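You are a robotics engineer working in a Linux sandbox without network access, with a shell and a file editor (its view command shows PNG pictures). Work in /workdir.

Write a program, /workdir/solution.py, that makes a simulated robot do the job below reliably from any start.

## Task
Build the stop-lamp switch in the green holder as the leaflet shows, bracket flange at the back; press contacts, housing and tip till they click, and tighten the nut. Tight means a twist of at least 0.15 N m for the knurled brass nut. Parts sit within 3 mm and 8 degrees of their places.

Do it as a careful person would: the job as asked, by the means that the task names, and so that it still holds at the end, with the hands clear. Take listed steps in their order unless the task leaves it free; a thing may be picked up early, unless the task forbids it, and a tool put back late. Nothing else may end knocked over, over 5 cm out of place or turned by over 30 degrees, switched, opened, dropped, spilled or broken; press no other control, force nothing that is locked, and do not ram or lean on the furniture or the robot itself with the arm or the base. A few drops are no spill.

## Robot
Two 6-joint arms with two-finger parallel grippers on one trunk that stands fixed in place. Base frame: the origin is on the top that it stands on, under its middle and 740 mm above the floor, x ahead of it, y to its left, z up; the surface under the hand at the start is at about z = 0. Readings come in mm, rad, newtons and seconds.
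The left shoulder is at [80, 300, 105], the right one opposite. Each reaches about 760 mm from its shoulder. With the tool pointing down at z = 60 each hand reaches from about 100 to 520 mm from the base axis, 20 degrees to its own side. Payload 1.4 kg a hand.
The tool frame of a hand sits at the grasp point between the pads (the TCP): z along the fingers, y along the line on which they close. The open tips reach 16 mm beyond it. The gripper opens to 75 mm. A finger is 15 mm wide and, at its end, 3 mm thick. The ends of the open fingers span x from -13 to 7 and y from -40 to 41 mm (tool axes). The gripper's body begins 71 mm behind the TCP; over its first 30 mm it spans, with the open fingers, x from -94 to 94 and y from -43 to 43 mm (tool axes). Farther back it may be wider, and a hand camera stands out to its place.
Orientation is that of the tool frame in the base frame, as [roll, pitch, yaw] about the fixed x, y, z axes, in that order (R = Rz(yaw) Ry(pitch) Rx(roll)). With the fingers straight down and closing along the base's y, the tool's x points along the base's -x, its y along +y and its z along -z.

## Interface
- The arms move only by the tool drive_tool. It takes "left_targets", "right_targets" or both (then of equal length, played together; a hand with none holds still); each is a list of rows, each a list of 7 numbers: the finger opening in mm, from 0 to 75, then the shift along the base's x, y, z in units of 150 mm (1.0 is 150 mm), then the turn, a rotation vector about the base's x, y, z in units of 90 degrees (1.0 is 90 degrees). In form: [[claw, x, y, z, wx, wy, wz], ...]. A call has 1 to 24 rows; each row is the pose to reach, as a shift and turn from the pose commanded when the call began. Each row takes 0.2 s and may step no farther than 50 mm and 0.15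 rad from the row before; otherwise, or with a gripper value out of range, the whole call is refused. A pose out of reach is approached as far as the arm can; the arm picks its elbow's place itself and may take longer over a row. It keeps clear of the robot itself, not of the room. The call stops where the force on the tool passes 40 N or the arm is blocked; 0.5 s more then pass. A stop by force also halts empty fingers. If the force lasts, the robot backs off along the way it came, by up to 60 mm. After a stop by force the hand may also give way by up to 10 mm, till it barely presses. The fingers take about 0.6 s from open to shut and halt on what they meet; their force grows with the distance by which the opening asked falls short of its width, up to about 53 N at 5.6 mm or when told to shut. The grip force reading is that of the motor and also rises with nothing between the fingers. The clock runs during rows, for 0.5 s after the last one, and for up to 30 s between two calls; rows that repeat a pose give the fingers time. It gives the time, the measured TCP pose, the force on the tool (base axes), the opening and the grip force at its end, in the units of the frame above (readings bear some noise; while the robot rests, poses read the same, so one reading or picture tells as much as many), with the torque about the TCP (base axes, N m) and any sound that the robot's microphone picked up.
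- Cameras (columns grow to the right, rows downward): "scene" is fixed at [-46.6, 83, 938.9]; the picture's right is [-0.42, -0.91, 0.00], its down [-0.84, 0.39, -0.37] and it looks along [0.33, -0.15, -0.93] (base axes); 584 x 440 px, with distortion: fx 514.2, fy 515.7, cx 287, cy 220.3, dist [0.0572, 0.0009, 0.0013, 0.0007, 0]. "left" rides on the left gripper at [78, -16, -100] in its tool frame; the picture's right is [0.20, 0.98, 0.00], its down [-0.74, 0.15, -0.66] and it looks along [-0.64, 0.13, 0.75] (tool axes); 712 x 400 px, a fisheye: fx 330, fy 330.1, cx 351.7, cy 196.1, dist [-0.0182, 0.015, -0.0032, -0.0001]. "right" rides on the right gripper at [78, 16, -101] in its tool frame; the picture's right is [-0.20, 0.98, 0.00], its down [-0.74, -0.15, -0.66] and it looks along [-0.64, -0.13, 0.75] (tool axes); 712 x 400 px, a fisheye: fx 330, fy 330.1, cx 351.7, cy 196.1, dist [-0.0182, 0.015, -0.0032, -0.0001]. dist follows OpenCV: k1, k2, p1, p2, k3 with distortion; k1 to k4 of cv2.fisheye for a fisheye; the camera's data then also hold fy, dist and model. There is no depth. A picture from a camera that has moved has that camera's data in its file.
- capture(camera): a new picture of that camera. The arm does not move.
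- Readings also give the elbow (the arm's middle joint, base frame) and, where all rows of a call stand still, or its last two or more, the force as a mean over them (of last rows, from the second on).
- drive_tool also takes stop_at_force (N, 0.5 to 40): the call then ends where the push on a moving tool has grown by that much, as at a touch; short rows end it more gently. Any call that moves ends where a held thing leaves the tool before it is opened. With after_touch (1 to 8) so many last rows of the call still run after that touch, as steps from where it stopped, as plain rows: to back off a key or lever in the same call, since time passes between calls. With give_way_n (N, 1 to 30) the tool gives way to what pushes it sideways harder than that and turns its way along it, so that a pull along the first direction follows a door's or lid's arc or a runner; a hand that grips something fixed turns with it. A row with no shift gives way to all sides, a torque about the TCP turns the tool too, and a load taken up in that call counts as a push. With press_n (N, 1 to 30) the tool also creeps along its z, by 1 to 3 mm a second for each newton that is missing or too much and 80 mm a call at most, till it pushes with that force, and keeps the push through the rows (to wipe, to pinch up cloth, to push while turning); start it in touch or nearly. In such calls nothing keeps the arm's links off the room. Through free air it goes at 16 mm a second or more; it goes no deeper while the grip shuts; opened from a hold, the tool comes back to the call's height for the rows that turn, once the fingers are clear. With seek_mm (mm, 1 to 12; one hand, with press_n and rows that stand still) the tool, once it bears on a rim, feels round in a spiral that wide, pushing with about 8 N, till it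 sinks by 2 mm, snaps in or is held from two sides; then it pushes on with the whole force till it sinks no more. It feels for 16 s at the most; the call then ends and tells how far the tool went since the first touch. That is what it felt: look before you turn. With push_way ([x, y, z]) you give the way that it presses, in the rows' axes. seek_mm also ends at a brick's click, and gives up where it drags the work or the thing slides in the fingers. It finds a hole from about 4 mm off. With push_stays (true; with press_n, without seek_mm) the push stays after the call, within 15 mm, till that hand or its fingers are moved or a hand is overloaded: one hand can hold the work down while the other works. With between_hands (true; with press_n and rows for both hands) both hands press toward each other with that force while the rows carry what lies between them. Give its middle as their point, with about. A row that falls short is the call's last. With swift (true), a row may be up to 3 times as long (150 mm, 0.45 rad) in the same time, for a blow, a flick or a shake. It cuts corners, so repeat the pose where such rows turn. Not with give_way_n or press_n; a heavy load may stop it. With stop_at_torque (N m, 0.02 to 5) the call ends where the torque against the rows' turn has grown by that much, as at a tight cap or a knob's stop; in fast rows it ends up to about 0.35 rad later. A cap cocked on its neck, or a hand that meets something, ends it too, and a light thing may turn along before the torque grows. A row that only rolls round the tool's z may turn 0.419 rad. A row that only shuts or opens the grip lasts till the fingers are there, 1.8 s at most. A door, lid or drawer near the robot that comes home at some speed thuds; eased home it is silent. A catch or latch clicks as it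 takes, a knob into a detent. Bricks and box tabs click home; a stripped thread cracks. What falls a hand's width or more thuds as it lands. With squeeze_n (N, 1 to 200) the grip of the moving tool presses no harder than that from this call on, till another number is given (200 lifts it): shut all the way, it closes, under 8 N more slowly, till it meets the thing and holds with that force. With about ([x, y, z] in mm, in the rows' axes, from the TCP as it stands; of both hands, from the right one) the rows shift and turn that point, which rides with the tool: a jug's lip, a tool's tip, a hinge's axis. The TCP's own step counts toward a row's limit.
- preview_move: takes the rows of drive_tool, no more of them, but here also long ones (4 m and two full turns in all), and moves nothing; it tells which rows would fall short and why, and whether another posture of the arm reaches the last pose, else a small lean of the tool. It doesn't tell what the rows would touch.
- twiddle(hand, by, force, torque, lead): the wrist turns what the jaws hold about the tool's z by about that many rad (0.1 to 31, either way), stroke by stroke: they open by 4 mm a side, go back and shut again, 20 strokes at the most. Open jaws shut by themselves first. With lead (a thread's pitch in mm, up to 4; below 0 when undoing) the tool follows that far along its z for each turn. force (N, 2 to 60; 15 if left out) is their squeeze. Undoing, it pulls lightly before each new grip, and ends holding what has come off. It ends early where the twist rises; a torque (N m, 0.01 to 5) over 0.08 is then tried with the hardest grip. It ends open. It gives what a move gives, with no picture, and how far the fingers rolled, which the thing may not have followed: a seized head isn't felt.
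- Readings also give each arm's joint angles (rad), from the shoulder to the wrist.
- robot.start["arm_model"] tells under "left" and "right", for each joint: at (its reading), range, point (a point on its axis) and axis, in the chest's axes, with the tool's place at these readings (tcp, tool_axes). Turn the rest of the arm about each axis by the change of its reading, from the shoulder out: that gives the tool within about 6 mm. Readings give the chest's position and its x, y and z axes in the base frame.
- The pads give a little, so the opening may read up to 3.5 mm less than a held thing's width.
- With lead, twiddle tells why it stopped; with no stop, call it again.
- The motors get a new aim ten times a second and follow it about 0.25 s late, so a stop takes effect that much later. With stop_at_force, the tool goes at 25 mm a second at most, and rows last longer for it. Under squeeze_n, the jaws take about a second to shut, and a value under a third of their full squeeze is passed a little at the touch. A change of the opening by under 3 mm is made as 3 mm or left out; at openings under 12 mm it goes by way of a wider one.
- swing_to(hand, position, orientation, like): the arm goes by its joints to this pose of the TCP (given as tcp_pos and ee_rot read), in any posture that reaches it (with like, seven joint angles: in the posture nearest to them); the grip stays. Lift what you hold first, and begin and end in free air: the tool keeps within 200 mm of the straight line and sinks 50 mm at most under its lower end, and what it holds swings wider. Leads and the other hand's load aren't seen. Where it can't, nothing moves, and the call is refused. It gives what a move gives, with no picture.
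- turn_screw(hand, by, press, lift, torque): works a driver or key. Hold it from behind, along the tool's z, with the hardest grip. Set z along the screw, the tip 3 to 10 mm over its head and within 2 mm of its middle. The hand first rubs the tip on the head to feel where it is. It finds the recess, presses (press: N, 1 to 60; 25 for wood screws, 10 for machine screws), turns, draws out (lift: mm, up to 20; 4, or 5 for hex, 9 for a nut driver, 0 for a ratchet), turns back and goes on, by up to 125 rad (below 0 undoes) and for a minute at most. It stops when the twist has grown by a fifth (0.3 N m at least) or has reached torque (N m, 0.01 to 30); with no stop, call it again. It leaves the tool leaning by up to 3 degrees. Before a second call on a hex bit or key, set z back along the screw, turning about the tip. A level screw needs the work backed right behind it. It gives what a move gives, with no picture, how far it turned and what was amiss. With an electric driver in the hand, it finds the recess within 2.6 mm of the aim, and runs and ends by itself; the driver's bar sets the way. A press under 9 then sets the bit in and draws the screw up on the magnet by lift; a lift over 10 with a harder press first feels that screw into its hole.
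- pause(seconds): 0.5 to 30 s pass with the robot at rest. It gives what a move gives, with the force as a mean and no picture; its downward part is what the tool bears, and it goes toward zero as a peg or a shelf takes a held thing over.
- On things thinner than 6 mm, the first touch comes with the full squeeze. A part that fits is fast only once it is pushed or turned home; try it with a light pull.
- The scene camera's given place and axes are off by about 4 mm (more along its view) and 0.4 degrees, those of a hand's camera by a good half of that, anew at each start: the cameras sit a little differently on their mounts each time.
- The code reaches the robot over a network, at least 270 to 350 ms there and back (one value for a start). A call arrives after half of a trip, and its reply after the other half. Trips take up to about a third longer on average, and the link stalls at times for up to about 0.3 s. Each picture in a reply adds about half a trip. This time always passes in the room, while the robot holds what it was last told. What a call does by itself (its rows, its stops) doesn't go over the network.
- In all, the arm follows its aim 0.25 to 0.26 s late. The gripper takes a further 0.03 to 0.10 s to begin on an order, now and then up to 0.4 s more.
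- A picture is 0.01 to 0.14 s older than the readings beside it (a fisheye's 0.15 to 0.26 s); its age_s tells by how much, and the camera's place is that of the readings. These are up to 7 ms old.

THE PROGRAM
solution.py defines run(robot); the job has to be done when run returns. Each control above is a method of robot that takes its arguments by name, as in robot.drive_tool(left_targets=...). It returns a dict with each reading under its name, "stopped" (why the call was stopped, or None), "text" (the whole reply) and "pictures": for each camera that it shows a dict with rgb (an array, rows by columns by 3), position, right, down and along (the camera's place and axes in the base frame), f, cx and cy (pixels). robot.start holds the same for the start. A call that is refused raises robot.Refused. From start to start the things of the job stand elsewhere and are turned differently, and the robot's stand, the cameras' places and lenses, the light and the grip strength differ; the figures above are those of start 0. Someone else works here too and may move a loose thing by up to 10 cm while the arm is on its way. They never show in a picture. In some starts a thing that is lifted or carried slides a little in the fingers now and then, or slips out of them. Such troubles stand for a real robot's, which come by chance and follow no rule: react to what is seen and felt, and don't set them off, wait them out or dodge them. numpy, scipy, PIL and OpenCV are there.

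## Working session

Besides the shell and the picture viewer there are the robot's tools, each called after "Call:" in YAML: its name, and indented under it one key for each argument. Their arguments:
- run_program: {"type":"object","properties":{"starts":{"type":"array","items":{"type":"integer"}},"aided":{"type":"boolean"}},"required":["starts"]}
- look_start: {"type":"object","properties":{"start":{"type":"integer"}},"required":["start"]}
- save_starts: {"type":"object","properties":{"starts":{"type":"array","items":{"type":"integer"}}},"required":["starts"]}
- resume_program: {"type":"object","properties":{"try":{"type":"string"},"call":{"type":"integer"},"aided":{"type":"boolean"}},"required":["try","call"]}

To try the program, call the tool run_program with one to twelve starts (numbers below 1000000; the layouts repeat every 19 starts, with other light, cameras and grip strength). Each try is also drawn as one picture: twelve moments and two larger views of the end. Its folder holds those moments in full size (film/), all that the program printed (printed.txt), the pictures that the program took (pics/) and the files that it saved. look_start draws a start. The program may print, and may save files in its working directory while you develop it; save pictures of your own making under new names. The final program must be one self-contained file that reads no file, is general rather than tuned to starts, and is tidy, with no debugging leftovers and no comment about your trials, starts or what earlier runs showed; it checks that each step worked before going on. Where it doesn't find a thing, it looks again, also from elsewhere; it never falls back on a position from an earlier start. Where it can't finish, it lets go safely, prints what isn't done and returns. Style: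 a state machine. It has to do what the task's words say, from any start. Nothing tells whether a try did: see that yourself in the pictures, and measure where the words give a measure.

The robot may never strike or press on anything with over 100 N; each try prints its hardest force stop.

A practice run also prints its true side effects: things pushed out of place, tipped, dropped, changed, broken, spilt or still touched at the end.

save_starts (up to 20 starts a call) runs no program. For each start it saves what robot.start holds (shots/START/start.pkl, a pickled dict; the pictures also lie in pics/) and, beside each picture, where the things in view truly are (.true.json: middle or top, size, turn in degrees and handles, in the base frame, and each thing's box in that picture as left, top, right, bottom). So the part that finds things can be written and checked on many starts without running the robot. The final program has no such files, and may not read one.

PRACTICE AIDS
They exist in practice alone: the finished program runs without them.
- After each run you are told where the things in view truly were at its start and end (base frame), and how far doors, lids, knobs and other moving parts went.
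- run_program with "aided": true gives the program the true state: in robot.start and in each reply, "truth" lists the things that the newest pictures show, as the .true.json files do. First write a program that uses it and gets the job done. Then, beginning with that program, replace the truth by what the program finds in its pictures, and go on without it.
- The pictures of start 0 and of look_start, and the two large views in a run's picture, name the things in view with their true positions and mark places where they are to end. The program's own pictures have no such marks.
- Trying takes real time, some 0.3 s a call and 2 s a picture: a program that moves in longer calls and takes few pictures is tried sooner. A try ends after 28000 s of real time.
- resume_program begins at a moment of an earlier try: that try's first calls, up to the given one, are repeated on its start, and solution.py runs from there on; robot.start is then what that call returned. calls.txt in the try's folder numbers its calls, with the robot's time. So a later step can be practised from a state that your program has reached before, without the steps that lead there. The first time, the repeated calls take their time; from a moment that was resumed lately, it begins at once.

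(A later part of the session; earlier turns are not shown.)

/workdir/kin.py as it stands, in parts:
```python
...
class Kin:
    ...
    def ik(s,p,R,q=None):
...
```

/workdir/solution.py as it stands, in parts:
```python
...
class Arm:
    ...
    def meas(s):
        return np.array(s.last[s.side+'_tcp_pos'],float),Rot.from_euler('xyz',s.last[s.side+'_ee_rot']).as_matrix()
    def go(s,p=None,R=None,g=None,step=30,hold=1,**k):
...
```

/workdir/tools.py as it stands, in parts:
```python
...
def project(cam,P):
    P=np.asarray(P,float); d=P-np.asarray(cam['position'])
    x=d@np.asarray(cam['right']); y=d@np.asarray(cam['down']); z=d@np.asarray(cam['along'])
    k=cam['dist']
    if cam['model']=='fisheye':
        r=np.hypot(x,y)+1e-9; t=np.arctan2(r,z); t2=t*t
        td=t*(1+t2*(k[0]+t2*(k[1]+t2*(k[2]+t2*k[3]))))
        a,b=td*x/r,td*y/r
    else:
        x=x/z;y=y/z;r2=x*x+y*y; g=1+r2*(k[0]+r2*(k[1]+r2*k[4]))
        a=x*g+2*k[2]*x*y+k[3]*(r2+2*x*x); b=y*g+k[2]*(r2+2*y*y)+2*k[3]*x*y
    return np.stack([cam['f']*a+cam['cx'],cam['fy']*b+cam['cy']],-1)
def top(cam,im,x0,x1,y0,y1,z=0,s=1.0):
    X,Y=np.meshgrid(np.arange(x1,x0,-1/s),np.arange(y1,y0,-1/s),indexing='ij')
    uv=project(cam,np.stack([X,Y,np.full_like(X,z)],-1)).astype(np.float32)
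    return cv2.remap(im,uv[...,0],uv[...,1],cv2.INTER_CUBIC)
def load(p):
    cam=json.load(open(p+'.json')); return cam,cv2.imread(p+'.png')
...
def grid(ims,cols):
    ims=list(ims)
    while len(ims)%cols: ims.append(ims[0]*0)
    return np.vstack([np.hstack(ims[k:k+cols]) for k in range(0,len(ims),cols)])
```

View /workdir/v/a.png

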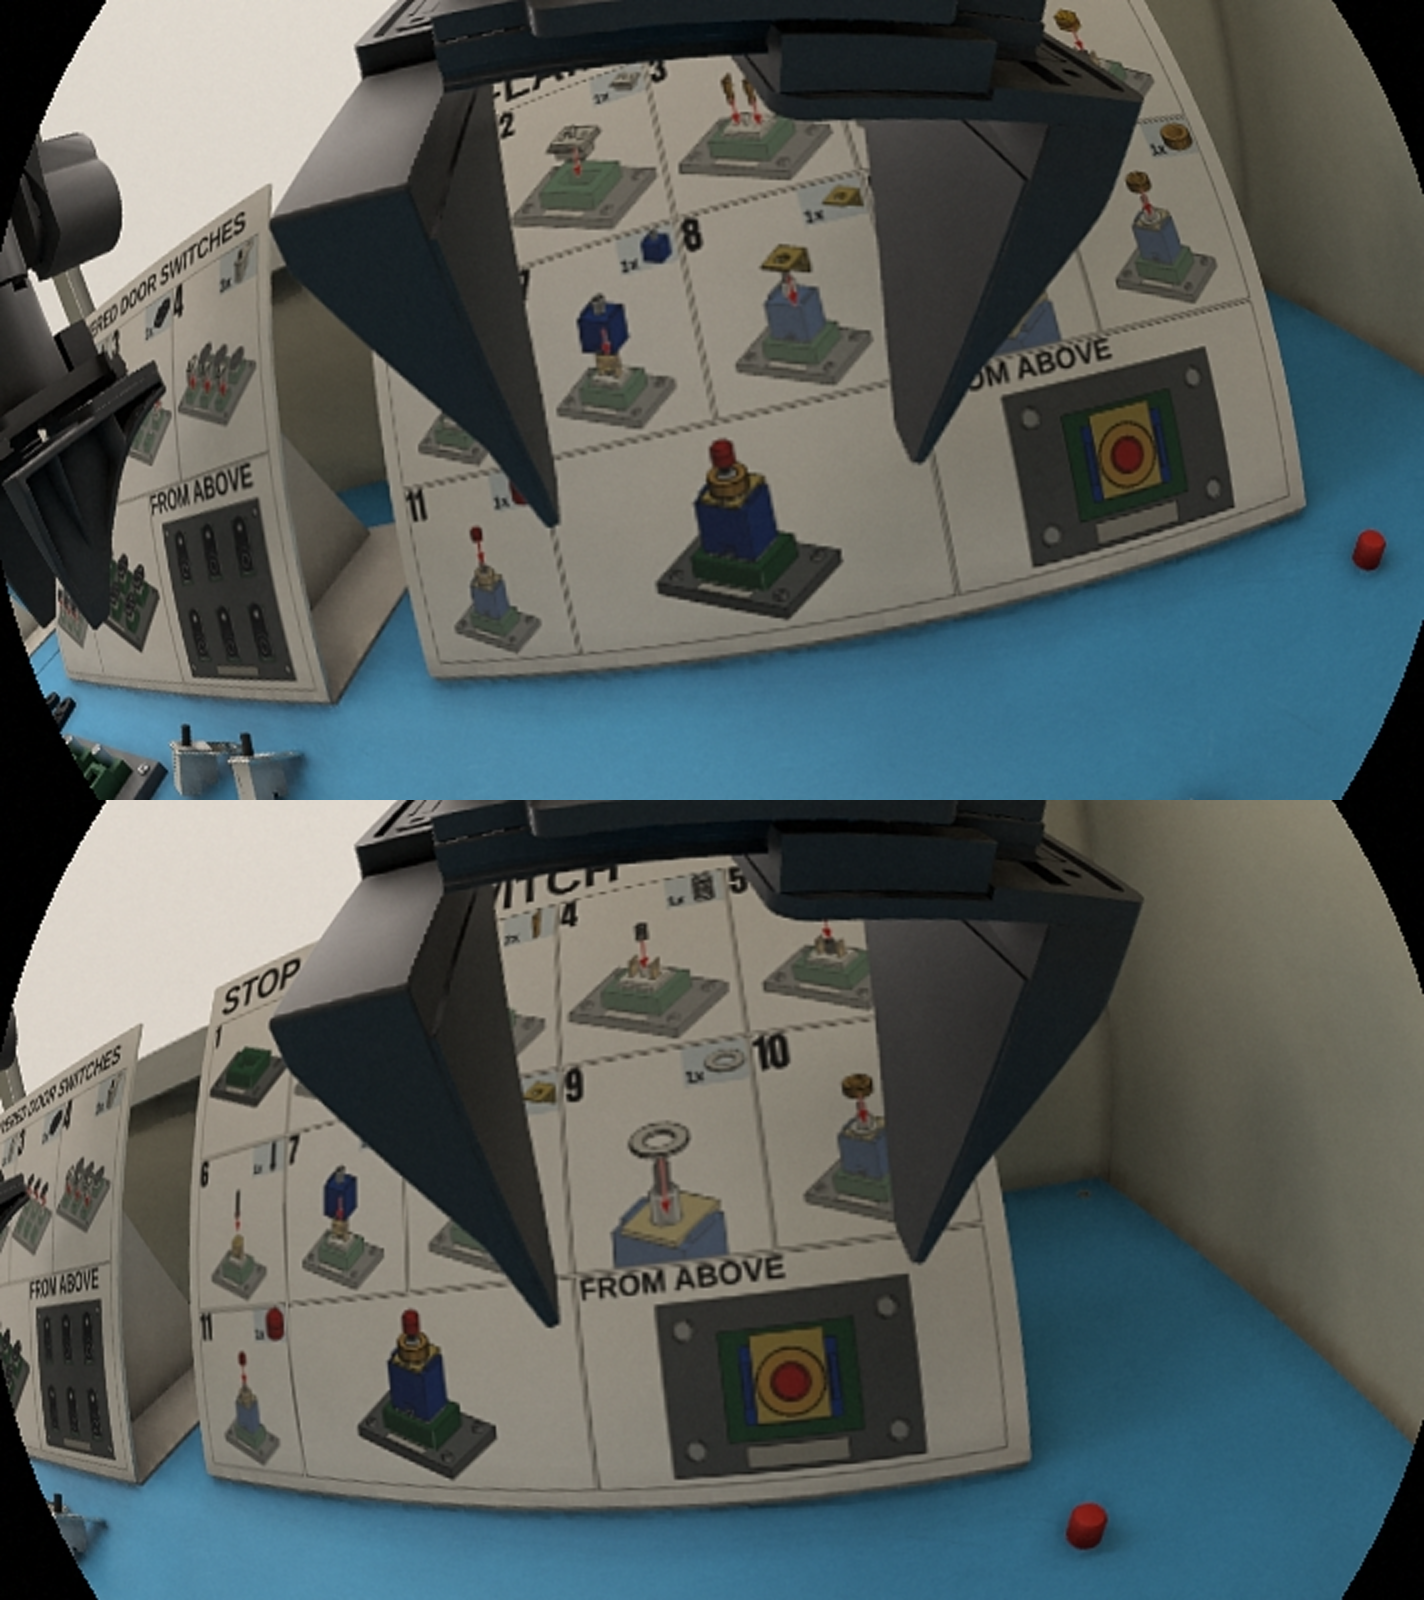

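View /workdir/v/b.png

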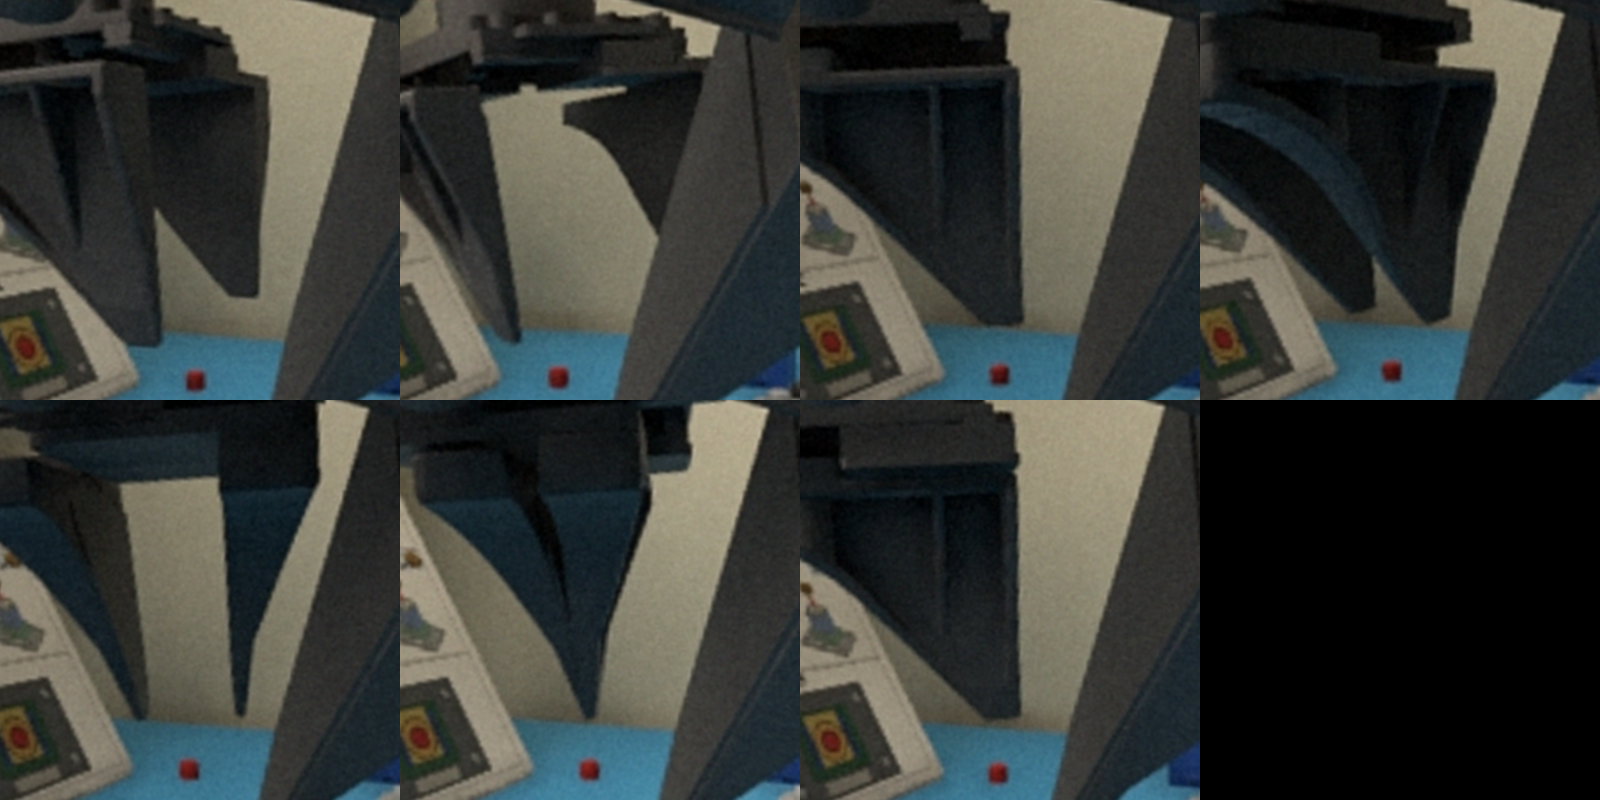

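```bash
cd /workdir
mkdir -p src; cat > src/a_geometry.py <<'E'
"""Builds the stop-lamp switch in the green holder, step by step as on the leaflet.

The right hand assembles. The left hand is a second eye and fetches parts that lie too far
left. The arms' readings are some degrees off, so every pose that matters is measured by
fitting edge models of the fixtures, the parts and the fingers to the hand cameras' pictures.
Lengths are in mm, angles in rad, and poses are 4 x 4 matrices in the base frame.
"""
import itertools

import cv2
import numpy as np
from scipy.optimize import least_squares
from scipy.spatial import ConvexHull, cKDTree
from scipy.spatial.transform import Rotation

DEG = np.pi / 180
X, Y, Z = np.eye(3)


# ---------------------------------------------------------------------------- rigid poses

def turn(vector):
    return cv2.Rodrigues(np.asarray(vector, float))[0]


def rotvec(matrix):
    return Rotation.from_matrix(matrix[:3, :3]).as_rotvec()


def pose(position=(0, 0, 0), rotation=None):
    result = np.eye(4)
    result[:3, 3] = position
    if rotation is not None:
        result[:3, :3] = rotation
    return result


def spun(axis, angle):
    return pose(rotation=turn(np.asarray(axis, float) * angle))


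def inverse(t):
    return pose(-t[:3, :3].T @ t[:3, 3], t[:3, :3].T)


def carry(t, points):
    return np.asarray(points, float) @ t[:3, :3].T + t[:3, 3]


def shifted(t, shift):
    return pose(t[:3, 3] + shift, t[:3, :3])


def nudged(t, step):
    """The pose shifted by step[:3] and turned about its own origin by step[3:]."""
    return pose(t[:3, 3] + step[:3], turn(step[3:]) @ t[:3, :3])


def gap(t, reference):
    """The step that nudges reference onto t."""
    return np.r_[t[:3, 3] - reference[:3, 3], rotvec(t[:3, :3] @ reference[:3, :3].T)]


def norm(vector):
    return float(np.linalg.norm(vector))


def unit(vectors):
    vectors = np.asarray(vectors, float)
    return vectors / (np.linalg.norm(vectors, axis=-1, keepdims=True) + 1e-12)


def angle_between(a, b):
    return float(np.arccos(np.clip(unit(a) @ unit(b), -1, 1)))


def heading(vector):
    return float(np.arctan2(vector[1], vector[0]))


def wrap(angle, period=2 * np.pi):
    return (angle + period / 2) % period - period / 2


def turn_onto(a, b):
    """The smallest rotation that takes direction a to direction b."""
    return turn(unit(np.cross(a, b)) * angle_between(a, b))


def stiffness(shift, twist, axes=np.eye(3)):
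    """Inverse covariance of a pose from its spreads along and about the given axes."""
    result = np.zeros((6, 6))
    result[:3, :3] = axes @ np.diag(np.ones(3) / np.square(shift)) @ axes.T
    result[3:, 3:] = axes @ np.diag(np.ones(3) / np.square(twist)) @ axes.T
    return result


# ---------------------------------------------------------------------------- shapes

class Shape:
    """Convex solids, for hiding and touching, and the edges that a camera sees on them."""

    FACETS = 16

    def __init__(self, spacing=1.2):
        self.spacing = spacing
        self.points = np.zeros((0, 3))
        self.tangents = np.zeros((0, 3))
        self.solids = []
        self.corners = []
        self.tints = []
        self.cones = []

    def line(self, a, b):
        a, b = np.asarray(a, float), np.asarray(b, float)
        count = max(1, int(norm(b - a) / self.spacing - 0.37))
        shares = (np.arange(count) + 1) / (count + 1)
        self.points = np.vstack([self.points, a + shares[:, None] * (b - a)])
        self.tangents = np.vstack([self.tangents, np.tile(unit(b - a), (count, 1))])
        return self

    def path(self, corners):
        for a, b in zip(corners, corners[1:]):
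            self.line(a, b)
        return self

    def rim(self, dx, dy, z, at=(0, 0)):
        corners = [(at[0] + i * dx / 2, at[1] + j * dy / 2, z)
                   for i, j in ((1, 1), (-1, 1), (-1, -1), (1, -1), (1, 1))]
        return self.path(corners)

    def ring(self, diameter, z, at=(0, 0)):
        count = max(12, int(np.pi * diameter / self.spacing + 0.37))
        angles = np.arange(count) * 2 * np.pi / count
        out = np.c_[np.cos(angles), np.sin(angles), np.zeros(count)]
        self.points = np.vstack([self.points, out * diameter / 2 + [at[0], at[1], z]])
        self.tangents = np.vstack([self.tangents, np.cross(Z, out)])
        return self

    def solid(self, corners, tint=None):
        corners = np.asarray(corners, float)
        self.solids.append(np.unique(ConvexHull(corners).equations.round(6), axis=0))
        self.corners.append(corners)
        self.tints.append(tint)
        return self

    def box(self, dx, dy, z0, z1, tint=None, at=(0, 0), rims=(0, 1)):
        feet = [(at[0] + i * dx / 2, at[1] + j * dy / 2) for i in (-1, 1) for j in (-1, 1)]
        for index in rims:
            self.rim(dx, dy, (z0, z1)[index], at)
        if z1 - z0 > 2.5:
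            for x, y in feet:
                self.line((x, y, z0), (x, y, z1))
        return self.solid([(x, y, z) for x, y in feet for z in (z0, z1)], tint)

    def cone(self, d0, d1, z0, z1, tint=None, at=(0, 0), rims=(0, 1)):
        for index in rims:
            self.ring((d0, d1)[index], (z0, z1)[index], at)
        if z1 - z0 > 2.5:
            self.cones.append((np.array(at, float), d0 / 2, d1 / 2, z0, z1))
        angles = np.arange(self.FACETS) * 2 * np.pi / self.FACETS
        return self.solid([(at[0] + d / 2 * np.cos(a), at[1] + d / 2 * np.sin(a), z)
                           for d, z in ((d0, z0), (d1, z1)) for a in angles], tint)

    def edges(self, eye):
        """Edge points and tangents, with the outlines that round solids show to this eye."""
        points, tangents = [self.points], [self.tangents]
        for at, r0, r1, z0, z1 in self.cones:
            way = eye[:2] - at
            reach = (r0 + (r1 - r0) * (eye[2] - z0) / (z1 - z0)) / (norm(way) + 1e-9)
            count = max(2, int((z1 - z0) / self.spacing - 0.37))
            shares = (np.arange(count)[:, None] + 1) / (count + 1)
            for side in (-1, 1):
                angle = heading(way) + side * np.arccos(np.clip(reach, -1, 1))
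                out = np.array([np.cos(angle), np.sin(angle)])
                a, b = np.r_[at + r0 * out, z0], np.r_[at + r1 * out, z1]
                points.append(a + shares * (b - a))
                tangents.append(np.tile(unit(b - a), (count, 1)))
        return np.vstack(points), np.vstack(tangents)

    def first_hits(self, starts, ends, grow):
        """For each segment and solid, the share of the way at which it enters (inf: never)."""
        result = np.full((len(starts), len(self.solids)), np.inf)
        for index, planes in enumerate(self.solids):
            height = starts @ planes[:, :3].T + planes[:, 3] - grow
            climb = (ends - starts) @ planes[:, :3].T
            share = -height / np.where(np.abs(climb) < 1e-9, 1e-9, climb)
            enter = np.where(climb <= -1e-9, share, 0).max(axis=1).clip(0)
            leave = np.where(climb > -1e-9, share, 1).min(axis=1).clip(None, 1)
            result[:, index] = np.where(enter < leave, enter, np.inf)
        return result

    def hides(self, points, eye, grow=-0.08):
        ends = np.broadcast_to(eye, points.shape)
        return np.isfinite(self.first_hits(points, ends, grow)).any(axis=1)

    def distance(self, points):
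        """A lower bound of each point's distance from the shape, negative inside it."""
        return np.min([(points @ planes[:, :3].T + planes[:, 3]).max(axis=1)
                       for planes in self.solids], axis=0)
E
cat > src/b_vision.py <<'E'


# ---------------------------------------------------------------------------- pictures

class View:
    """One picture with its lens, its camera's pose and the things that may hide others."""

    def __init__(self, picture):
        self.rgb = np.ascontiguousarray(picture["rgb"])
        self.smooth = cv2.GaussianBlur(self.rgb.astype(np.float32), (0, 0), 0.6)
        self.focal = np.array([picture["f"], picture.get("fy", picture["f"])])
        self.middle = np.array([picture["cx"], picture["cy"]])
        self.dist = np.asarray(picture.get("dist", np.zeros(5)), float)
        self.fisheye = picture.get("model") == "fisheye"
        axes = np.array([picture[key] for key in ("right", "down", "along")], float).T
        self.pose = pose(picture["position"], Rotation.from_matrix(axes).as_matrix())
        self.read_pose = self.pose.copy()
        dark = (self.smooth.max(axis=2) < 14).astype(np.uint8)
        rows, columns = np.indices(dark.shape)
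        outer = np.hypot(columns - self.middle[0], rows - self.middle[1]) > 0.95 * self.focal[0]
        self.blind = cv2.dilate(dark * outer, np.ones((9, 9), np.uint8))
        self.hand = []

    @property
    def eye(self):
        return self.pose[:3, 3]

    def project(self, points):
        local = (np.asarray(points, float) - self.eye) @ self.pose[:3, :3]
        x, y, z = local[..., 0], local[..., 1], local[..., 2]
        k = self.dist
        if self.fisheye:
            radius = np.hypot(x, y) + 1e-9
            angle = np.arctan2(radius, z).clip(None, 1.6)
            s = angle * angle
            gain = angle * (1 + s * (k[0] + s * (k[1] + s * (k[2] + s * k[3])))) / radius
            a, b = gain * x, gain * y
        else:
            x, y = x / np.maximum(z, 1), y / np.maximum(z, 1)
            s = x * x + y * y
            gain = 1 + s * (k[0] + s * (k[1] + s * k[4]))
            a = x * gain + 2 * k[2] * x * y + k[3] * (s + 2 * x * x)
            b = y * gain + k[2] * (s + 2 * y * y) + 2 * k[3] * x * y
        return np.stack([a, b], axis=-1) * self.focal + self.middle

    def ray(self, pixel):
        lens = np.array([[self.focal[0], 0, self.middle[0]], [0, self.focal[1], self.middle[1]],
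                         [0, 0, 1]])
        pixels = np.asarray(pixel, float).reshape(-1, 1, 2)
        undo = cv2.fisheye.undistortPoints if self.fisheye else cv2.undistortPoints
        flat = undo(pixels, lens, self.dist).reshape(-1, 2)
        rays = unit(np.c_[flat, np.ones(len(flat))]) @ self.pose[:3, :3].T
        return rays.reshape(np.shape(pixel)[:-1] + (3,))

    def at_height(self, pixel, height):
        ray = self.ray(pixel)
        return self.eye + ray * ((height - self.eye[2]) / ray[..., 2:])

    def shows(self, pixels, margin=4):
        rows, columns = self.blind.shape
        inside = ((pixels > margin) & (pixels < [columns - 1 - margin, rows - 1 - margin])).all(-1)
        cells = np.where(inside[..., None], pixels, 0).round().astype(int)
        return inside & (self.blind[cells[..., 1], cells[..., 0]] == 0)

    def hidden(self, points, others, grow=0.8):
        """Which points the camera's own hand or the other things cover."""
        result = np.zeros(len(points), bool)
        for shape, place in [(s, self.pose @ t) for s, t in self.hand] + list(others):
            back = inverse(place)
            result |= shape.hides(carry(back, points), carry(back, self.eye), grow)
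        return result

    def seen_edges(self, shape, place, others=()):
        """Edge points and tangents of a shape, in its own frame, that this picture shows."""
        eye = carry(inverse(place), self.eye)
        points, tangents = shape.edges(eye)
        keep = ~shape.hides(points, eye) & self.shows(self.project(carry(place, points)))
        points, tangents = points[keep], tangents[keep]
        keep = ~self.hidden(carry(place, points), others)
        return points[keep], tangents[keep]

    def outline(self, place, points, tangents):
        """Pixels of edge points, the edges' normals there and how little they are shortened."""
        world = carry(place, points)
        pixels = self.project(world)
        along = (self.project(world + 0.1 * tangents @ place[:3, :3].T) - pixels) * 10
        full = self.focal[0] / np.linalg.norm(world - self.eye, axis=1)
        length = np.linalg.norm(along, axis=1) / full
        along = unit(along)
        return pixels, np.c_[-along[:, 1], along[:, 0]], length.clip(0, 1)

    def find_edges(self, pixels, normals, reach):
        """For each pixel, the offset along its normal to the likeliest edge, and its contrast."""
        steps = np.arange(-np.ceil(reach) - 1.5, np.ceil(reach) + 1.6, 0.5)
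        line = pixels[:, None] + steps[:, None] * normals[:, None]
        side = np.c_[normals[:, 1], -normals[:, 0]][:, None]
        profile = sum(sample(self.smooth, line + offset * side) for offset in (-1, 0, 1)) / 3
        slope = np.linalg.norm(profile[:, 2:] - profile[:, :-2], axis=2)
        before, here, after = slope[:, :-2], slope[:, 1:-1], slope[:, 2:]
        places = steps[2:-2]
        merit = np.sqrt(here) * ((here >= before) & (here > after))
        merit = merit * np.exp(-0.5 * np.square(places / (0.75 * reach)))
        rows, best = np.arange(len(pixels)), merit.argmax(axis=1)
        a, b, c = before[rows, best], here[rows, best], after[rows, best]
        offsets = places[best] + (0.25 * (c - a) / np.maximum(2 * b - a - c, 1e-6)).clip(-.3, .3)
        return offsets, b * (merit[rows, best] > 0)


def sample(image, pixels):
    pixels = np.asarray(pixels, np.float32)
    return cv2.remap(image, pixels[..., 0], pixels[..., 1], cv2.INTER_CUBIC,
                     borderMode=cv2.BORDER_REPLICATE)


def lonely(pixels, normals):
    """Weights that fall for edge points with another, parallel edge right beside them."""
    weights = np.ones(len(pixels))
    a, b = cKDTree(pixels).query_pairs(3.2, output_type="ndarray").T
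    across = np.abs(((pixels[a] - pixels[b]) * normals[a]).sum(axis=1))
    close = (np.abs((normals[a] * normals[b]).sum(axis=1)) > 0.9) & (across > 0.5) & (across < 2.4)
    weights[a[close]] = weights[b[close]] = 0.2
    return weights


def edge_terms(view, place, points, tangents, reach):
    """Misfit (px) of each edge point, its weight, and its slope against a move of the point."""
    pixels, normals, length = view.outline(place, points, tangents)
    offsets, contrast = view.find_edges(pixels, normals, reach)
    world = carry(place, points)
    slopes = np.stack([((view.project(world + 0.05 * axis) - pixels) * normals).sum(axis=1) * 20
                       for axis in (X, Y, Z)], axis=1)
    clear = ((contrast - 3) / 9).clip(0, 1)
    weights = clear * length * lonely(pixels, normals) / (1 + np.square(offsets / (0.3 * reach))) ** 2
    return world, offsets, weights, slopes, clear


class Fit:
    """The outcome of a fit: the pose, what the edges alone tell of it and how well they agree."""

    def __init__(self, place, information, agreement, count):
        self.pose, self.information = place, information
        self.agreement, self.count = agreement, count


EDGE_NOISE = 0.9
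WIDE, NARROW = (7, 5, 4, 3, 2.2, 1.6, 1.6), (3, 2.2, 1.6, 1.6)


def solve_pose(start, prior, firmness, gather, reaches):
    """Gauss-Newton steps on the edge terms that gather(pose, reach, afresh) yields."""
    place, information, agreement, count = start, np.zeros((6, 6)), 0.0, 0
    for index, reach in enumerate(reaches):
        terms = gather(place, reach, index % 2 == 0)
        if not terms:
            break
        world, offsets, weights, slopes, clear = (np.concatenate(t) for t in zip(*terms))
        rows = np.c_[slopes, np.cross(world - place[:3, 3], slopes)]
        scale = 1 / (EDGE_NOISE * max(1, reach / 2)) ** 2
        information = scale * (rows.T * weights) @ rows
        pull = scale * (rows.T * weights) @ offsets - firmness @ gap(place, prior)
        place = nudged(place, np.linalg.solve(information + firmness, pull))
        agreement, count = float(np.mean(clear * (np.abs(offsets) < 0.8))), len(offsets)
    return Fit(place, information, agreement, count)


def fit_thing(views, shape, start, firmness, others=(), reaches=WIDE, prior=None):
    """The pose of a shape in pictures whose cameras' poses are known."""
    seen = []

    def gather(place, reach, afresh):
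        if afresh:
            seen[:] = [(view, view.seen_edges(shape, place, others)) for view in views]
        return [edge_terms(view, place, *edges, reach) for view, edges in seen if len(edges[0]) > 3]

    return solve_pose(start, start if prior is None else prior, firmness, gather, reaches)


def fit_camera(view, things, firmness, others=(), reaches=WIDE, prior=None):
    """Moves a view's camera to where the things of known pose fit its picture."""
    seen = []

    def gather(place, reach, afresh):
        view.pose = place
        if afresh:
            seen[:] = [(at, view.seen_edges(shape, at, [t for t in things if t[1] is not at]
                                            + list(others))) for shape, at in things]
        terms = [edge_terms(view, at, *edges, reach) for at, edges in seen if len(edges[0]) > 3]
        return [(world, offsets, weights, -slopes, clear)
                for world, offsets, weights, slopes, clear in terms]

    fit = solve_pose(view.pose, view.pose if prior is None else prior, firmness, gather, reaches)
    view.pose = fit.pose
    return fit
E
cat > dev.py <<'E'
import glob,pickle,json,sys,time
for f in sorted(glob.glob('/workdir/src/*.py')): exec(compile(open(f).read(),f,'exec'))
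from tools import grid
np.set_printoptions(precision=2,suppress=True,linewidth=160)
def draw(view,things,centre=None,half=60,sc=4,others=()):
    im=view.rgb[...,::-1]
    if centre is None: x0=y0=0;h,w=im.shape[:2]
    else:
        c=view.project(centre);x0,y0=int(c[0]-half),int(c[1]-half);h=w=2*half
    M=np.array([[sc,0,-x0*sc+(sc-1)/2],[0,sc,-y0*sc+(sc-1)/2]],float)
    o=cv2.warpAffine(im,M,(int(w*sc),int(h*sc)),flags=cv2.INTER_CUBIC)
    for s,t in things:
        p,tg=view.seen_edges(s,t,list(others)+[x for x in things if x[1] is not t])
        for u in view.project(carry(t,p))@M[:,:2].T+M[:,2]: cv2.circle(o,(int(u[0]*8),int(u[1]*8)),8,(0,0,255),-1,cv2.LINE_AA,3)
    return o
def tcp_of(r,side): return pose(r[side+'_tcp_pos'],Rotation.from_euler('xyz',r[side+'_ee_rot']).as_matrix())
def bundle(build,par,free,obs,iters=6,reaches=(3,2.5,2,1.6,1.6,1.6),firm=None,verbose=True):
    """obs: list of dict(view, place, others, move='camera'|'thing'|None, group)"""
    par=dict(par)
    for it in range(iters):
        S=build(**par);Sd=[build(**{**par,k:par[k]+1e-3}) for k in free]
        groups={}
        for o in obs: groups.setdefault(o.get('group',id(o)),len(groups))
        n=len(free)+6*len(groups);H=np.eye(n)*1e-6;g=np.zeros(n);res=[]
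        H[:len(free),:len(free)]+=np.eye(len(free))*2
        for o in obs:
            v,T=o['view'],o['place'];eye=carry(inverse(T),v.eye);P,Tg=S.edges(eye)
            keep=~S.hides(P,eye)&v.shows(v.project(carry(T,P)))&~v.hidden(carry(T,P),o.get('others',()))
            if keep.sum()<5: continue
            w,off,wt,sl,cl=edge_terms(v,T,P[keep],Tg[keep],reaches[min(it,len(reaches)-1)])
            A=np.zeros((keep.sum(),n))
            for j,s in enumerate(Sd):
                Pd=s.edges(eye)[0]
                if len(Pd)==len(P): A[:,j]=(((Pd-P)[keep]@T[:3,:3].T)*sl).sum(1)*1e3
            k=len(free)+6*groups[o.get('group',id(o))]
            if o['move']=='camera': A[:,k:k+6]=-np.c_[sl,np.cross(w-v.eye,sl)]
            elif o['move']=='thing': A[:,k:k+6]=np.c_[sl,np.cross(w-T[:3,3],sl)]
            H+=(A.T*wt)@A;g+=(A.T*wt)@off;res.append(np.sqrt((wt*off**2).sum()/wt.sum()))
            H[k:k+6,k:k+6]+=stiffness(5,.1) if firm is None else firm
        d=np.linalg.solve(H,g)
        for j,k in enumerate(free): par[k]+=d[j]
        for o in obs:
            k=len(free)+6*groups[o.get('group',id(o))]
            if o['move']=='camera': o['view'].pose=nudged(o['view'].pose,d[k:k+6])
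            elif o['move']=='thing': o['place']=nudged(o['place'],d[k:k+6])
    sd=np.sqrt(np.diag(np.linalg.inv(H)))*.5
    if verbose: print('rms',np.mean(res).round(3),{k:(round(float(par[k]),2),round(float(sd[j]),2)) for j,k in enumerate(free)})
    return par
E
python3 -c "
from tools import *
cam,im=load('runs/003_start0/pics/009_right')
o=[]
for z in (8,22):
    t=top(cam,im,264,364,-136,-16,z,6)
    for k in range(0,720,60): t[:,k:k+1]//=2
    for k in range(0,600,60): t[k:k+1]//=2
    o.append(t)
cv2.imwrite('v/a.png',np.hstack(o))
"
```

```text
(no output)
```

View /workdir/v/a.png

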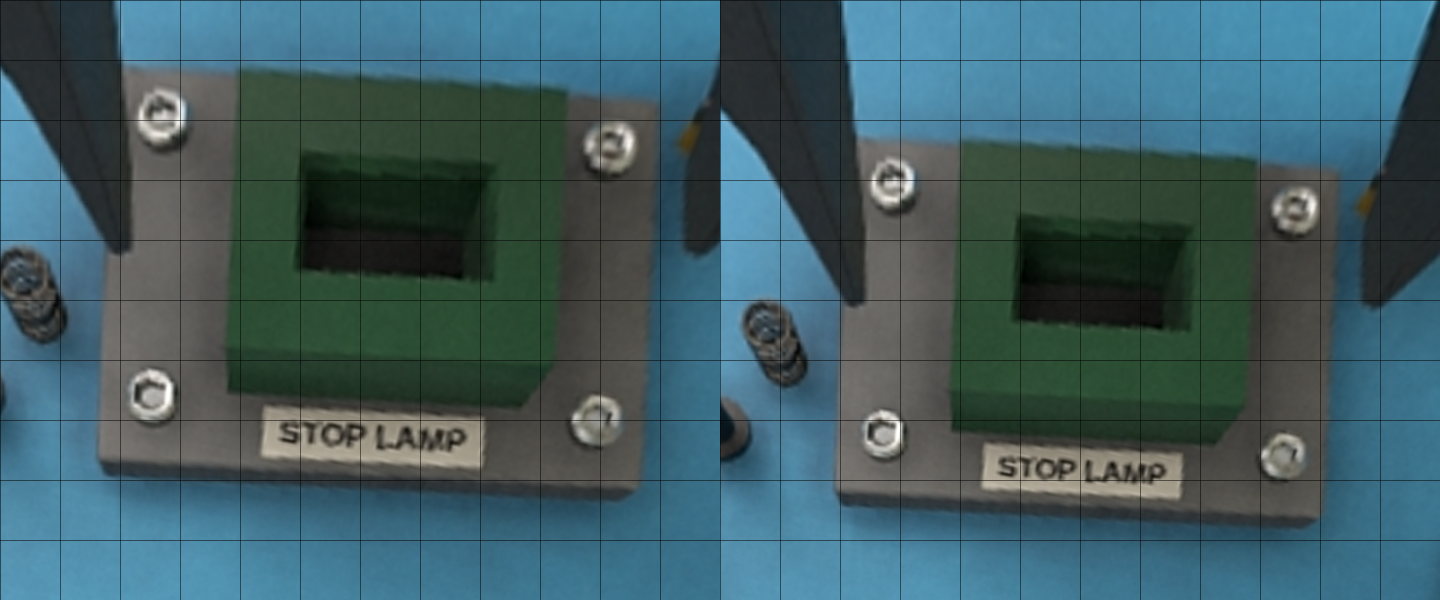

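```bash
cd /workdir; cat > cal1.py <<'E'
from dev import *
def holder(px=64,py=90,pz=8,bx=42,by=50,bz=22,hx=17.6,hy=29,sx=23,sy=37,sd=8.5,sz=2,lx=9,ly=37,lc=-26):
    s=Shape(1.6).box(px,py,0,pz,'grey').box(bx,by,pz,bz,'green').rim(hx,hy,bz).rim(lx,ly,pz,(lc,0))
    for i in(-1,1):
        for j in(-1,1): s.cone(sd,sd,pz,pz+sz,'white',(i*sx,j*sy),rims=(1,))
    return s
import inspect
def defaults(f): return {k:v.default for k,v in inspect.signature(f).parameters.items()}
def coarse(v,S,H):
    hsv=cv2.cvtColor(v.rgb,cv2.COLOR_RGB2HSV);m=((hsv[...,0]>50)&(hsv[...,0]<85)&(hsv[...,1]>80)).astype(np.uint8)
    c=v.project(carry(H,[0,0,18]));yy,xx=np.nonzero(m);k=np.hypot(xx-c[0],yy-c[1])<90
    u=np.array([xx[k].mean(),yy[k].mean()]);k=np.hypot(xx-u[0],yy-u[1])<80;u=np.array([xx[k].mean(),yy[k].mean()])
    v.pose=pose(v.eye,turn_onto(v.ray(u),carry(H,[0,0,18])-v.eye)@v.pose[:3,:3])
    best=None;p0=v.pose
    for a in(-4,0,4):
        v.pose=nudged(p0,np.r_[0,0,0,unit(H[:3,3]-p0[:3,3])*a*DEG])
        f=fit_camera(v,[(S,H)],stiffness(10,.1),reaches=(10,8,7,5,4,3,2,2))
        if best is None or f.agreement>best.agreement:best=f
    v.pose=best.pose;return best
if __name__=='__main__':
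    H=pose([314,-76,0]);par=defaults(holder);S=holder(**par);obs=[]
    for n in(0,2,3):
        st,log=pickle.load(open(f'runs/004_start{n}/log.pkl','rb'))
        for r in log:
            if r['tag']=='cal' or r['tag'].startswith('fr'):
                for c,p in r['pics'].items():
                    v=View(p);t=time.time();f=coarse(v,S,H)
                    obs.append(dict(view=v,place=H,move='camera',n=n,side=c,rec=r,a=f.agreement))
    print(time.time()-t,np.array([o['a'] for o in obs]))
    good=[o for o in obs if o['a']>.4]
    par=bundle(holder,par,[k for k in par if k!='py'],good,8);S=holder(**par)
    for o in obs: o['a']=fit_camera(o['view'],[(S,H)],stiffness(10,.1)).agreement
    print(np.array([o['a'] for o in obs]))
    cv2.imwrite('v/a.png',grid([draw(o['view'],[(S,H)],[314,-76,10],110,2) for o in obs[:48:6]],4))
    pickle.dump([dict(n=o['n'],side=o['side'],a=o['a'],true=o['view'].pose,read=o['view'].read_pose,r=o['rec']['r2'],cmd=pose(o['rec']['p'],o['rec']['R']),tag=o['rec']['tag']) for o in obs],open('cal1.pkl','wb'))
E
python3 cal1.py
```

```text
0.09345364570617676 [0.24 0.66 0.55 0.21 0.64 0.44 0.45 0.39 0.36 0.68 0.4  0.7  0.34 0.72 0.74 0.74 0.23 0.26 0.72 0.34 0.45 0.35 0.35 0.66 0.29 0.64 0.37 0.38 0.33 0.28 0.35
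 0.72 0.66 0.61 0.63 0.73 0.63 0.44 0.54 0.69 0.64 0.17 0.61 0.5  0.18 0.58 0.34 0.43 0.35 0.27 0.61 0.36 0.64 0.28 0.24 0.7  0.69 0.22 0.24 0.66 0.22 0.37
 0.31 0.68 0.66 0.4  0.66 0.66 0.68 0.64 0.27 0.65 0.64 0.56 0.51 0.62 0.69 0.56 0.35 0.51 0.63 0.63 0.34 0.66 0.54 0.4  0.66 0.43 0.43 0.46 0.33 0.68 0.35
 0.67 0.26 0.35 0.7  0.71 0.27 0.28 0.75 0.35 0.31 0.33 0.39 0.62 0.34 0.59 0.39 0.64 0.36 0.34 0.56 0.56 0.57 0.47 0.51 0.59 0.47 0.34 0.5  0.6  0.47]
rms 0.21 {'px': (64.0, 0.02), 'pz': (7.24, 0.03), 'bx': (40.4, 0.02), 'by': (48.28, 0.02), 'bz': (22.35, 0.03), 'hx': (16.91, 0.02), 'hy': (28.93, 0.03), 'sx': (22.29, 0.02), 'sy': (36.41, 0.02), 'sd': (7.76, 0.02), 'sz': (2.61, 0.03), 'lx': (8.33, 0.02), 'ly': (36.42, 0.04), 'lc': (-26.07, 0.01)}
[0.32 0.95 0.71 0.24 0.9  0.46 0.47 0.42 0.31 0.92 0.51 0.91 0.29 0.95 0.9  0.91 0.22 0.26 0.91 0.34 0.54 0.41 0.36 0.94 0.33 0.93 0.37 0.95 0.38 0.28 0.93
 0.94 0.86 0.8  0.89 0.9  0.75 0.42 0.78 0.87 0.88 0.2  0.83 0.67 0.22 0.83 0.43 0.4  0.38 0.3  0.8  0.42 0.84 0.37 0.27 0.88 0.88 0.19 0.21 0.8  0.23 0.47
 0.34 0.87 0.86 0.83 0.89 0.87 0.89 0.87 0.3  0.86 0.9  0.79 0.53 0.9  0.9  0.7  0.35 0.56 0.83 0.86 0.49 0.92 0.66 0.53 0.85 0.51 0.42 0.46 0.29 0.9  0.29
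 0.88 0.36 0.4  0.9  0.89 0.53 0.28 0.92 0.32 0.33 0.32 0.9  0.9  0.33 0.86 0.88 0.88 0.46 0.42 0.89 0.8  0.57 0.44 0.78 0.79 0.5  0.37 0.56 0.75 0.54]
```

View /workdir/v/a.png

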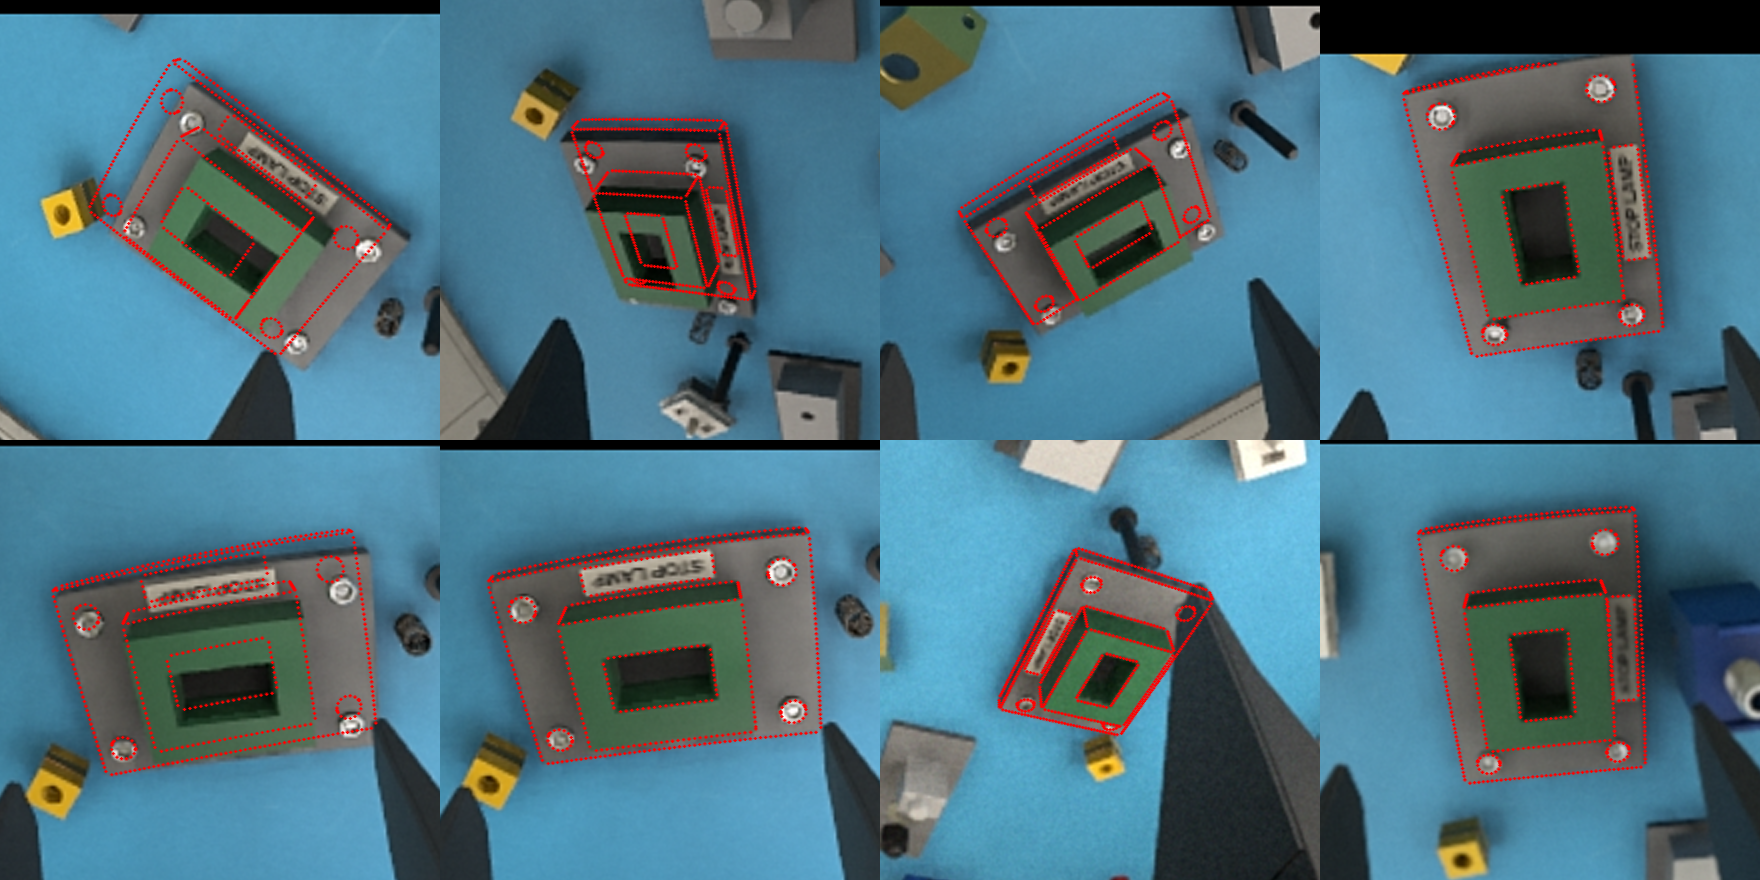

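```bash
cd /workdir; cat >> src/b_vision.py <<'E'


class Search:
    """Slides a shape's edges and colours over the part of a picture around one pixel."""

    BINS = 12

    def __init__(self, view, pixel, radius, span):
        self.view, self.radius = view, int(radius)
        self.half = self.radius + int(span)
        self.corner = np.round(pixel).astype(int) - self.half
        patch = self.cut(view.smooth, cv2.BORDER_REPLICATE)
        gx = cv2.Sobel(patch, cv2.CV_32F, 1, 0) / 8
        gy = cv2.Sobel(patch, cv2.CV_32F, 0, 1) / 8
        xx, xy, yy = (gx * gx).sum(axis=2), (gx * gy).sum(axis=2), (gy * gy).sum(axis=2)
        self.maps = []
        for angle in np.arange(self.BINS) * np.pi / self.BINS:
            c, s = np.cos(angle), np.sin(angle)
            across = np.sqrt(np.abs(c * c * xx + 2 * c * s * xy + s * s * yy))
            along = np.sqrt(np.abs(s * s * xx - 2 * c * s * xy + c * c * yy))
            strength = np.maximum(across - 1.5 * along - 1, 0).astype(np.float32)
            self.maps.append(cv2.GaussianBlur(strength / (strength + 6), (0, 0), 0.9))

    def cut(self, image, border=cv2.BORDER_CONSTANT):
        move = np.float32([[1, 0, -self.corner[0]], [0, 1, -self.corner[1]]])
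        return cv2.warpAffine(image, move, (2 * self.half + 1,) * 2, flags=cv2.INTER_NEAREST,
                              borderMode=border)

    def total(self, maps, pixels, weights):
        """The weighted mean of the maps under the pixels, for every shift of them."""
        size = 2 * self.radius + 1
        result = np.zeros((size, size), np.float32)
        cells = np.round(pixels - self.corner).astype(int) - self.radius
        for image, (u, v), weight in zip(maps, cells, weights):
            if 0 <= min(u, v) and max(u, v) + size <= len(image):
                result += np.float32(weight) * image[v:v + size, u:u + size]
        return result / max(np.sum(weights), 1e-6)

    def edge_scores(self, shape, place, most=160):
        eye = carry(inverse(place), self.view.eye)
        points, tangents = shape.edges(eye)
        seen = np.flatnonzero(~shape.hides(points, eye))
        seen = seen[::1 + len(seen) // most]
        pixels, normals, length = self.view.outline(place, points[seen], tangents[seen])
        bins = np.round(np.arctan2(normals[:, 1], normals[:, 0]) / np.pi * self.BINS).astype(int)
        return self.total([self.maps[b % self.BINS] for b in bins], pixels, length)

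    def peak(self, scores):
        row, column = np.unravel_index(scores.argmax(), scores.shape)
        return float(scores[row, column]), np.array([column, row]) - self.radius


def span_in(view, shape, place):
    """How far, in pixels, a shape reaches from its origin's pixel."""
    pixels = view.project(carry(place, np.vstack(shape.corners)))
    return min(np.abs(pixels - view.project(place[:3, 3])).max() * 1.25 + 6, 260)


def aim_camera(view, shape, place, radius, rolls):
    """Turns a view's camera till a shape of known pose lies on its picture."""
    start, target = view.pose, place[:3, 3]
    pixel = view.project(target)
    search = Search(view, pixel, radius, span_in(view, shape, place))
    best = (-1, start)
    for roll in rolls:
        view.pose = nudged(start, np.r_[0, 0, 0, unit(target - view.eye) * roll])
        score, shift = search.peak(search.edge_scores(shape, place))
        swing = turn_onto(view.ray(pixel + shift), target - view.eye)
        best = max(best, (score, pose(view.eye, swing @ view.pose[:3, :3])), key=lambda b: b[0])
    view.pose = best[1]
E
python3 - <<'E'
import re
s=open('/workdir/cal1.py').read()
a=s.index('def coarse');b=s.index("if __name__")
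s=s[:a]+'''def coarse(v,S,H):
    best=None;p0=v.pose
    for d in (-6,0,6):
        v.pose=shifted(p0,unit(H[:3,3]-p0[:3,3])*d)
        aim_camera(v,S,H,50,np.arange(-6,7,2)*DEG)
        f=fit_camera(v,[(S,H)],stiffness(10,.1))
        if best is None or f.agreement>best.agreement:best=f
    v.pose=best.pose;return best
'''+s[b:]
s=s.replace("px=64,py=90,pz=8,bx=42,by=50,bz=22,hx=17.6,hy=29,sx=23,sy=37,sd=8.5,sz=2,lx=9,ly=37,lc=-26","px=64,py=90,pz=7.24,bx=40.4,by=48.28,bz=22.35,hx=16.9,hy=28.9,sx=22.3,sy=36.4,sd=7.76,sz=2.6,lx=8.33,ly=36.4,lc=-26.07").replace("o['a']>.4","o['a']>.7")
open('/workdir/cal1.py','w').write(s)
E
python3 cal1.py; cat > cal2.py <<'E'
from dev import *
from kin import Kin,J
D=pickle.load(open('cal1.pkl','rb'))
for n in (0,2,3):
  st=pickle.load(open(f'shots/{n}/start.pkl','rb'))
  for side in('right','left'):
    K=Kin(st,side);d=[o for o in D if o['n']==n and o['side']==side and o['a']>.7]
    M=inverse(tcp_of(d[0]['r'],side))@d[0]['read']
    if n==0:
      print(side,M.round(3)[:3])
      for o in d[:60:2]:
        T=tcp_of(o['r'],side);g=gap(o['true']@inverse(M),T);q=K.ik(T[:3,3],T[:3,:3],np.array(o['r'][side+'_joint angles'])[J])[0]
        print(o['tag'],g[:3],g[3:]/DEG,q, (q-np.array(o['r'][side+'_joint angles'])[J])*1000)
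E
python3 cal2.py
```

```text
0.18083477020263672 [0.89 0.95 0.94 0.93 0.89 0.93 0.86 0.88 0.88 0.92 0.87 0.91 0.89 0.95 0.9  0.91 0.9  0.91 0.91 0.86 0.88 0.81 0.94 0.94 0.92 0.93 0.94 0.95 0.92 0.92 0.94
 0.93 0.86 0.81 0.89 0.9  0.75 0.69 0.78 0.87 0.88 0.82 0.84 0.89 0.83 0.83 0.84 0.77 0.77 0.71 0.8  0.75 0.84 0.79 0.85 0.88 0.88 0.79 0.78 0.8  0.75 0.77
 0.7  0.87 0.87 0.83 0.89 0.87 0.9  0.87 0.83 0.86 0.91 0.79 0.74 0.9  0.9  0.7  0.55 0.78 0.83 0.86 0.84 0.93 0.91 0.93 0.86 0.89 0.86 0.84 0.85 0.91 0.84
 0.89 0.87 0.88 0.9  0.89 0.86 0.87 0.93 0.85 0.86 0.71 0.89 0.9  0.87 0.86 0.88 0.88 0.89 0.89 0.89 0.81 0.81 0.75 0.78 0.79 0.68 0.65 0.73 0.76 0.75]
rms 0.192 {'px': (63.93, 0.01), 'pz': (7.45, 0.02), 'bx': (40.32, 0.01), 'by': (48.26, 0.01), 'bz': (22.64, 0.02), 'hx': (16.88, 0.01), 'hy': (28.95, 0.02), 'sx': (22.18, 0.01), 'sy': (36.28, 0.01), 'sd': (7.6, 0.01), 'sz': (2.92, 0.02), 'lx': (8.32, 0.01), 'ly': (36.45, 0.03), 'lc': (-26.03, 0.01)}
[0.89 0.96 0.95 0.93 0.89 0.92 0.87 0.88 0.89 0.92 0.89 0.93 0.89 0.95 0.92 0.92 0.9  0.92 0.92 0.87 0.89 0.82 0.95 0.94 0.92 0.94 0.94 0.96 0.92 0.92 0.94
 0.92 0.84 0.79 0.88 0.89 0.75 0.68 0.76 0.87 0.87 0.83 0.83 0.9  0.83 0.83 0.84 0.78 0.77 0.72 0.8  0.76 0.84 0.79 0.84 0.89 0.87 0.79 0.79 0.83 0.73 0.78
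 0.7  0.88 0.88 0.84 0.88 0.88 0.9  0.87 0.83 0.87 0.89 0.77 0.75 0.88 0.91 0.69 0.55 0.79 0.83 0.84 0.84 0.95 0.93 0.93 0.85 0.89 0.88 0.84 0.86 0.9  0.85
 0.9  0.89 0.87 0.91 0.91 0.86 0.89 0.93 0.86 0.86 0.7  0.9  0.89 0.88 0.86 0.87 0.89 0.89 0.9  0.89 0.81 0.79 0.75 0.77 0.78 0.67 0.63 0.71 0.75 0.73]Traceback (most recent call last):
  File "/workdir/cal2.py", line 8, in <module>
    M=inverse(tcp_of(d[0]['r'],side))@d[0]['read']
              ~~~~~~^^^^^^^^^^^^^^^^
  File "/workdir/dev.py", line 16, in tcp_of
    def tcp_of(r,side): return pose(r[side+'_tcp_pos'],Rotation.from_euler('xyz',r[side+'_ee_rot']).as_matrix())
                                    ~^^^^^^^^^^^^^^^^^
KeyError: 'right_tcp_pos'
```

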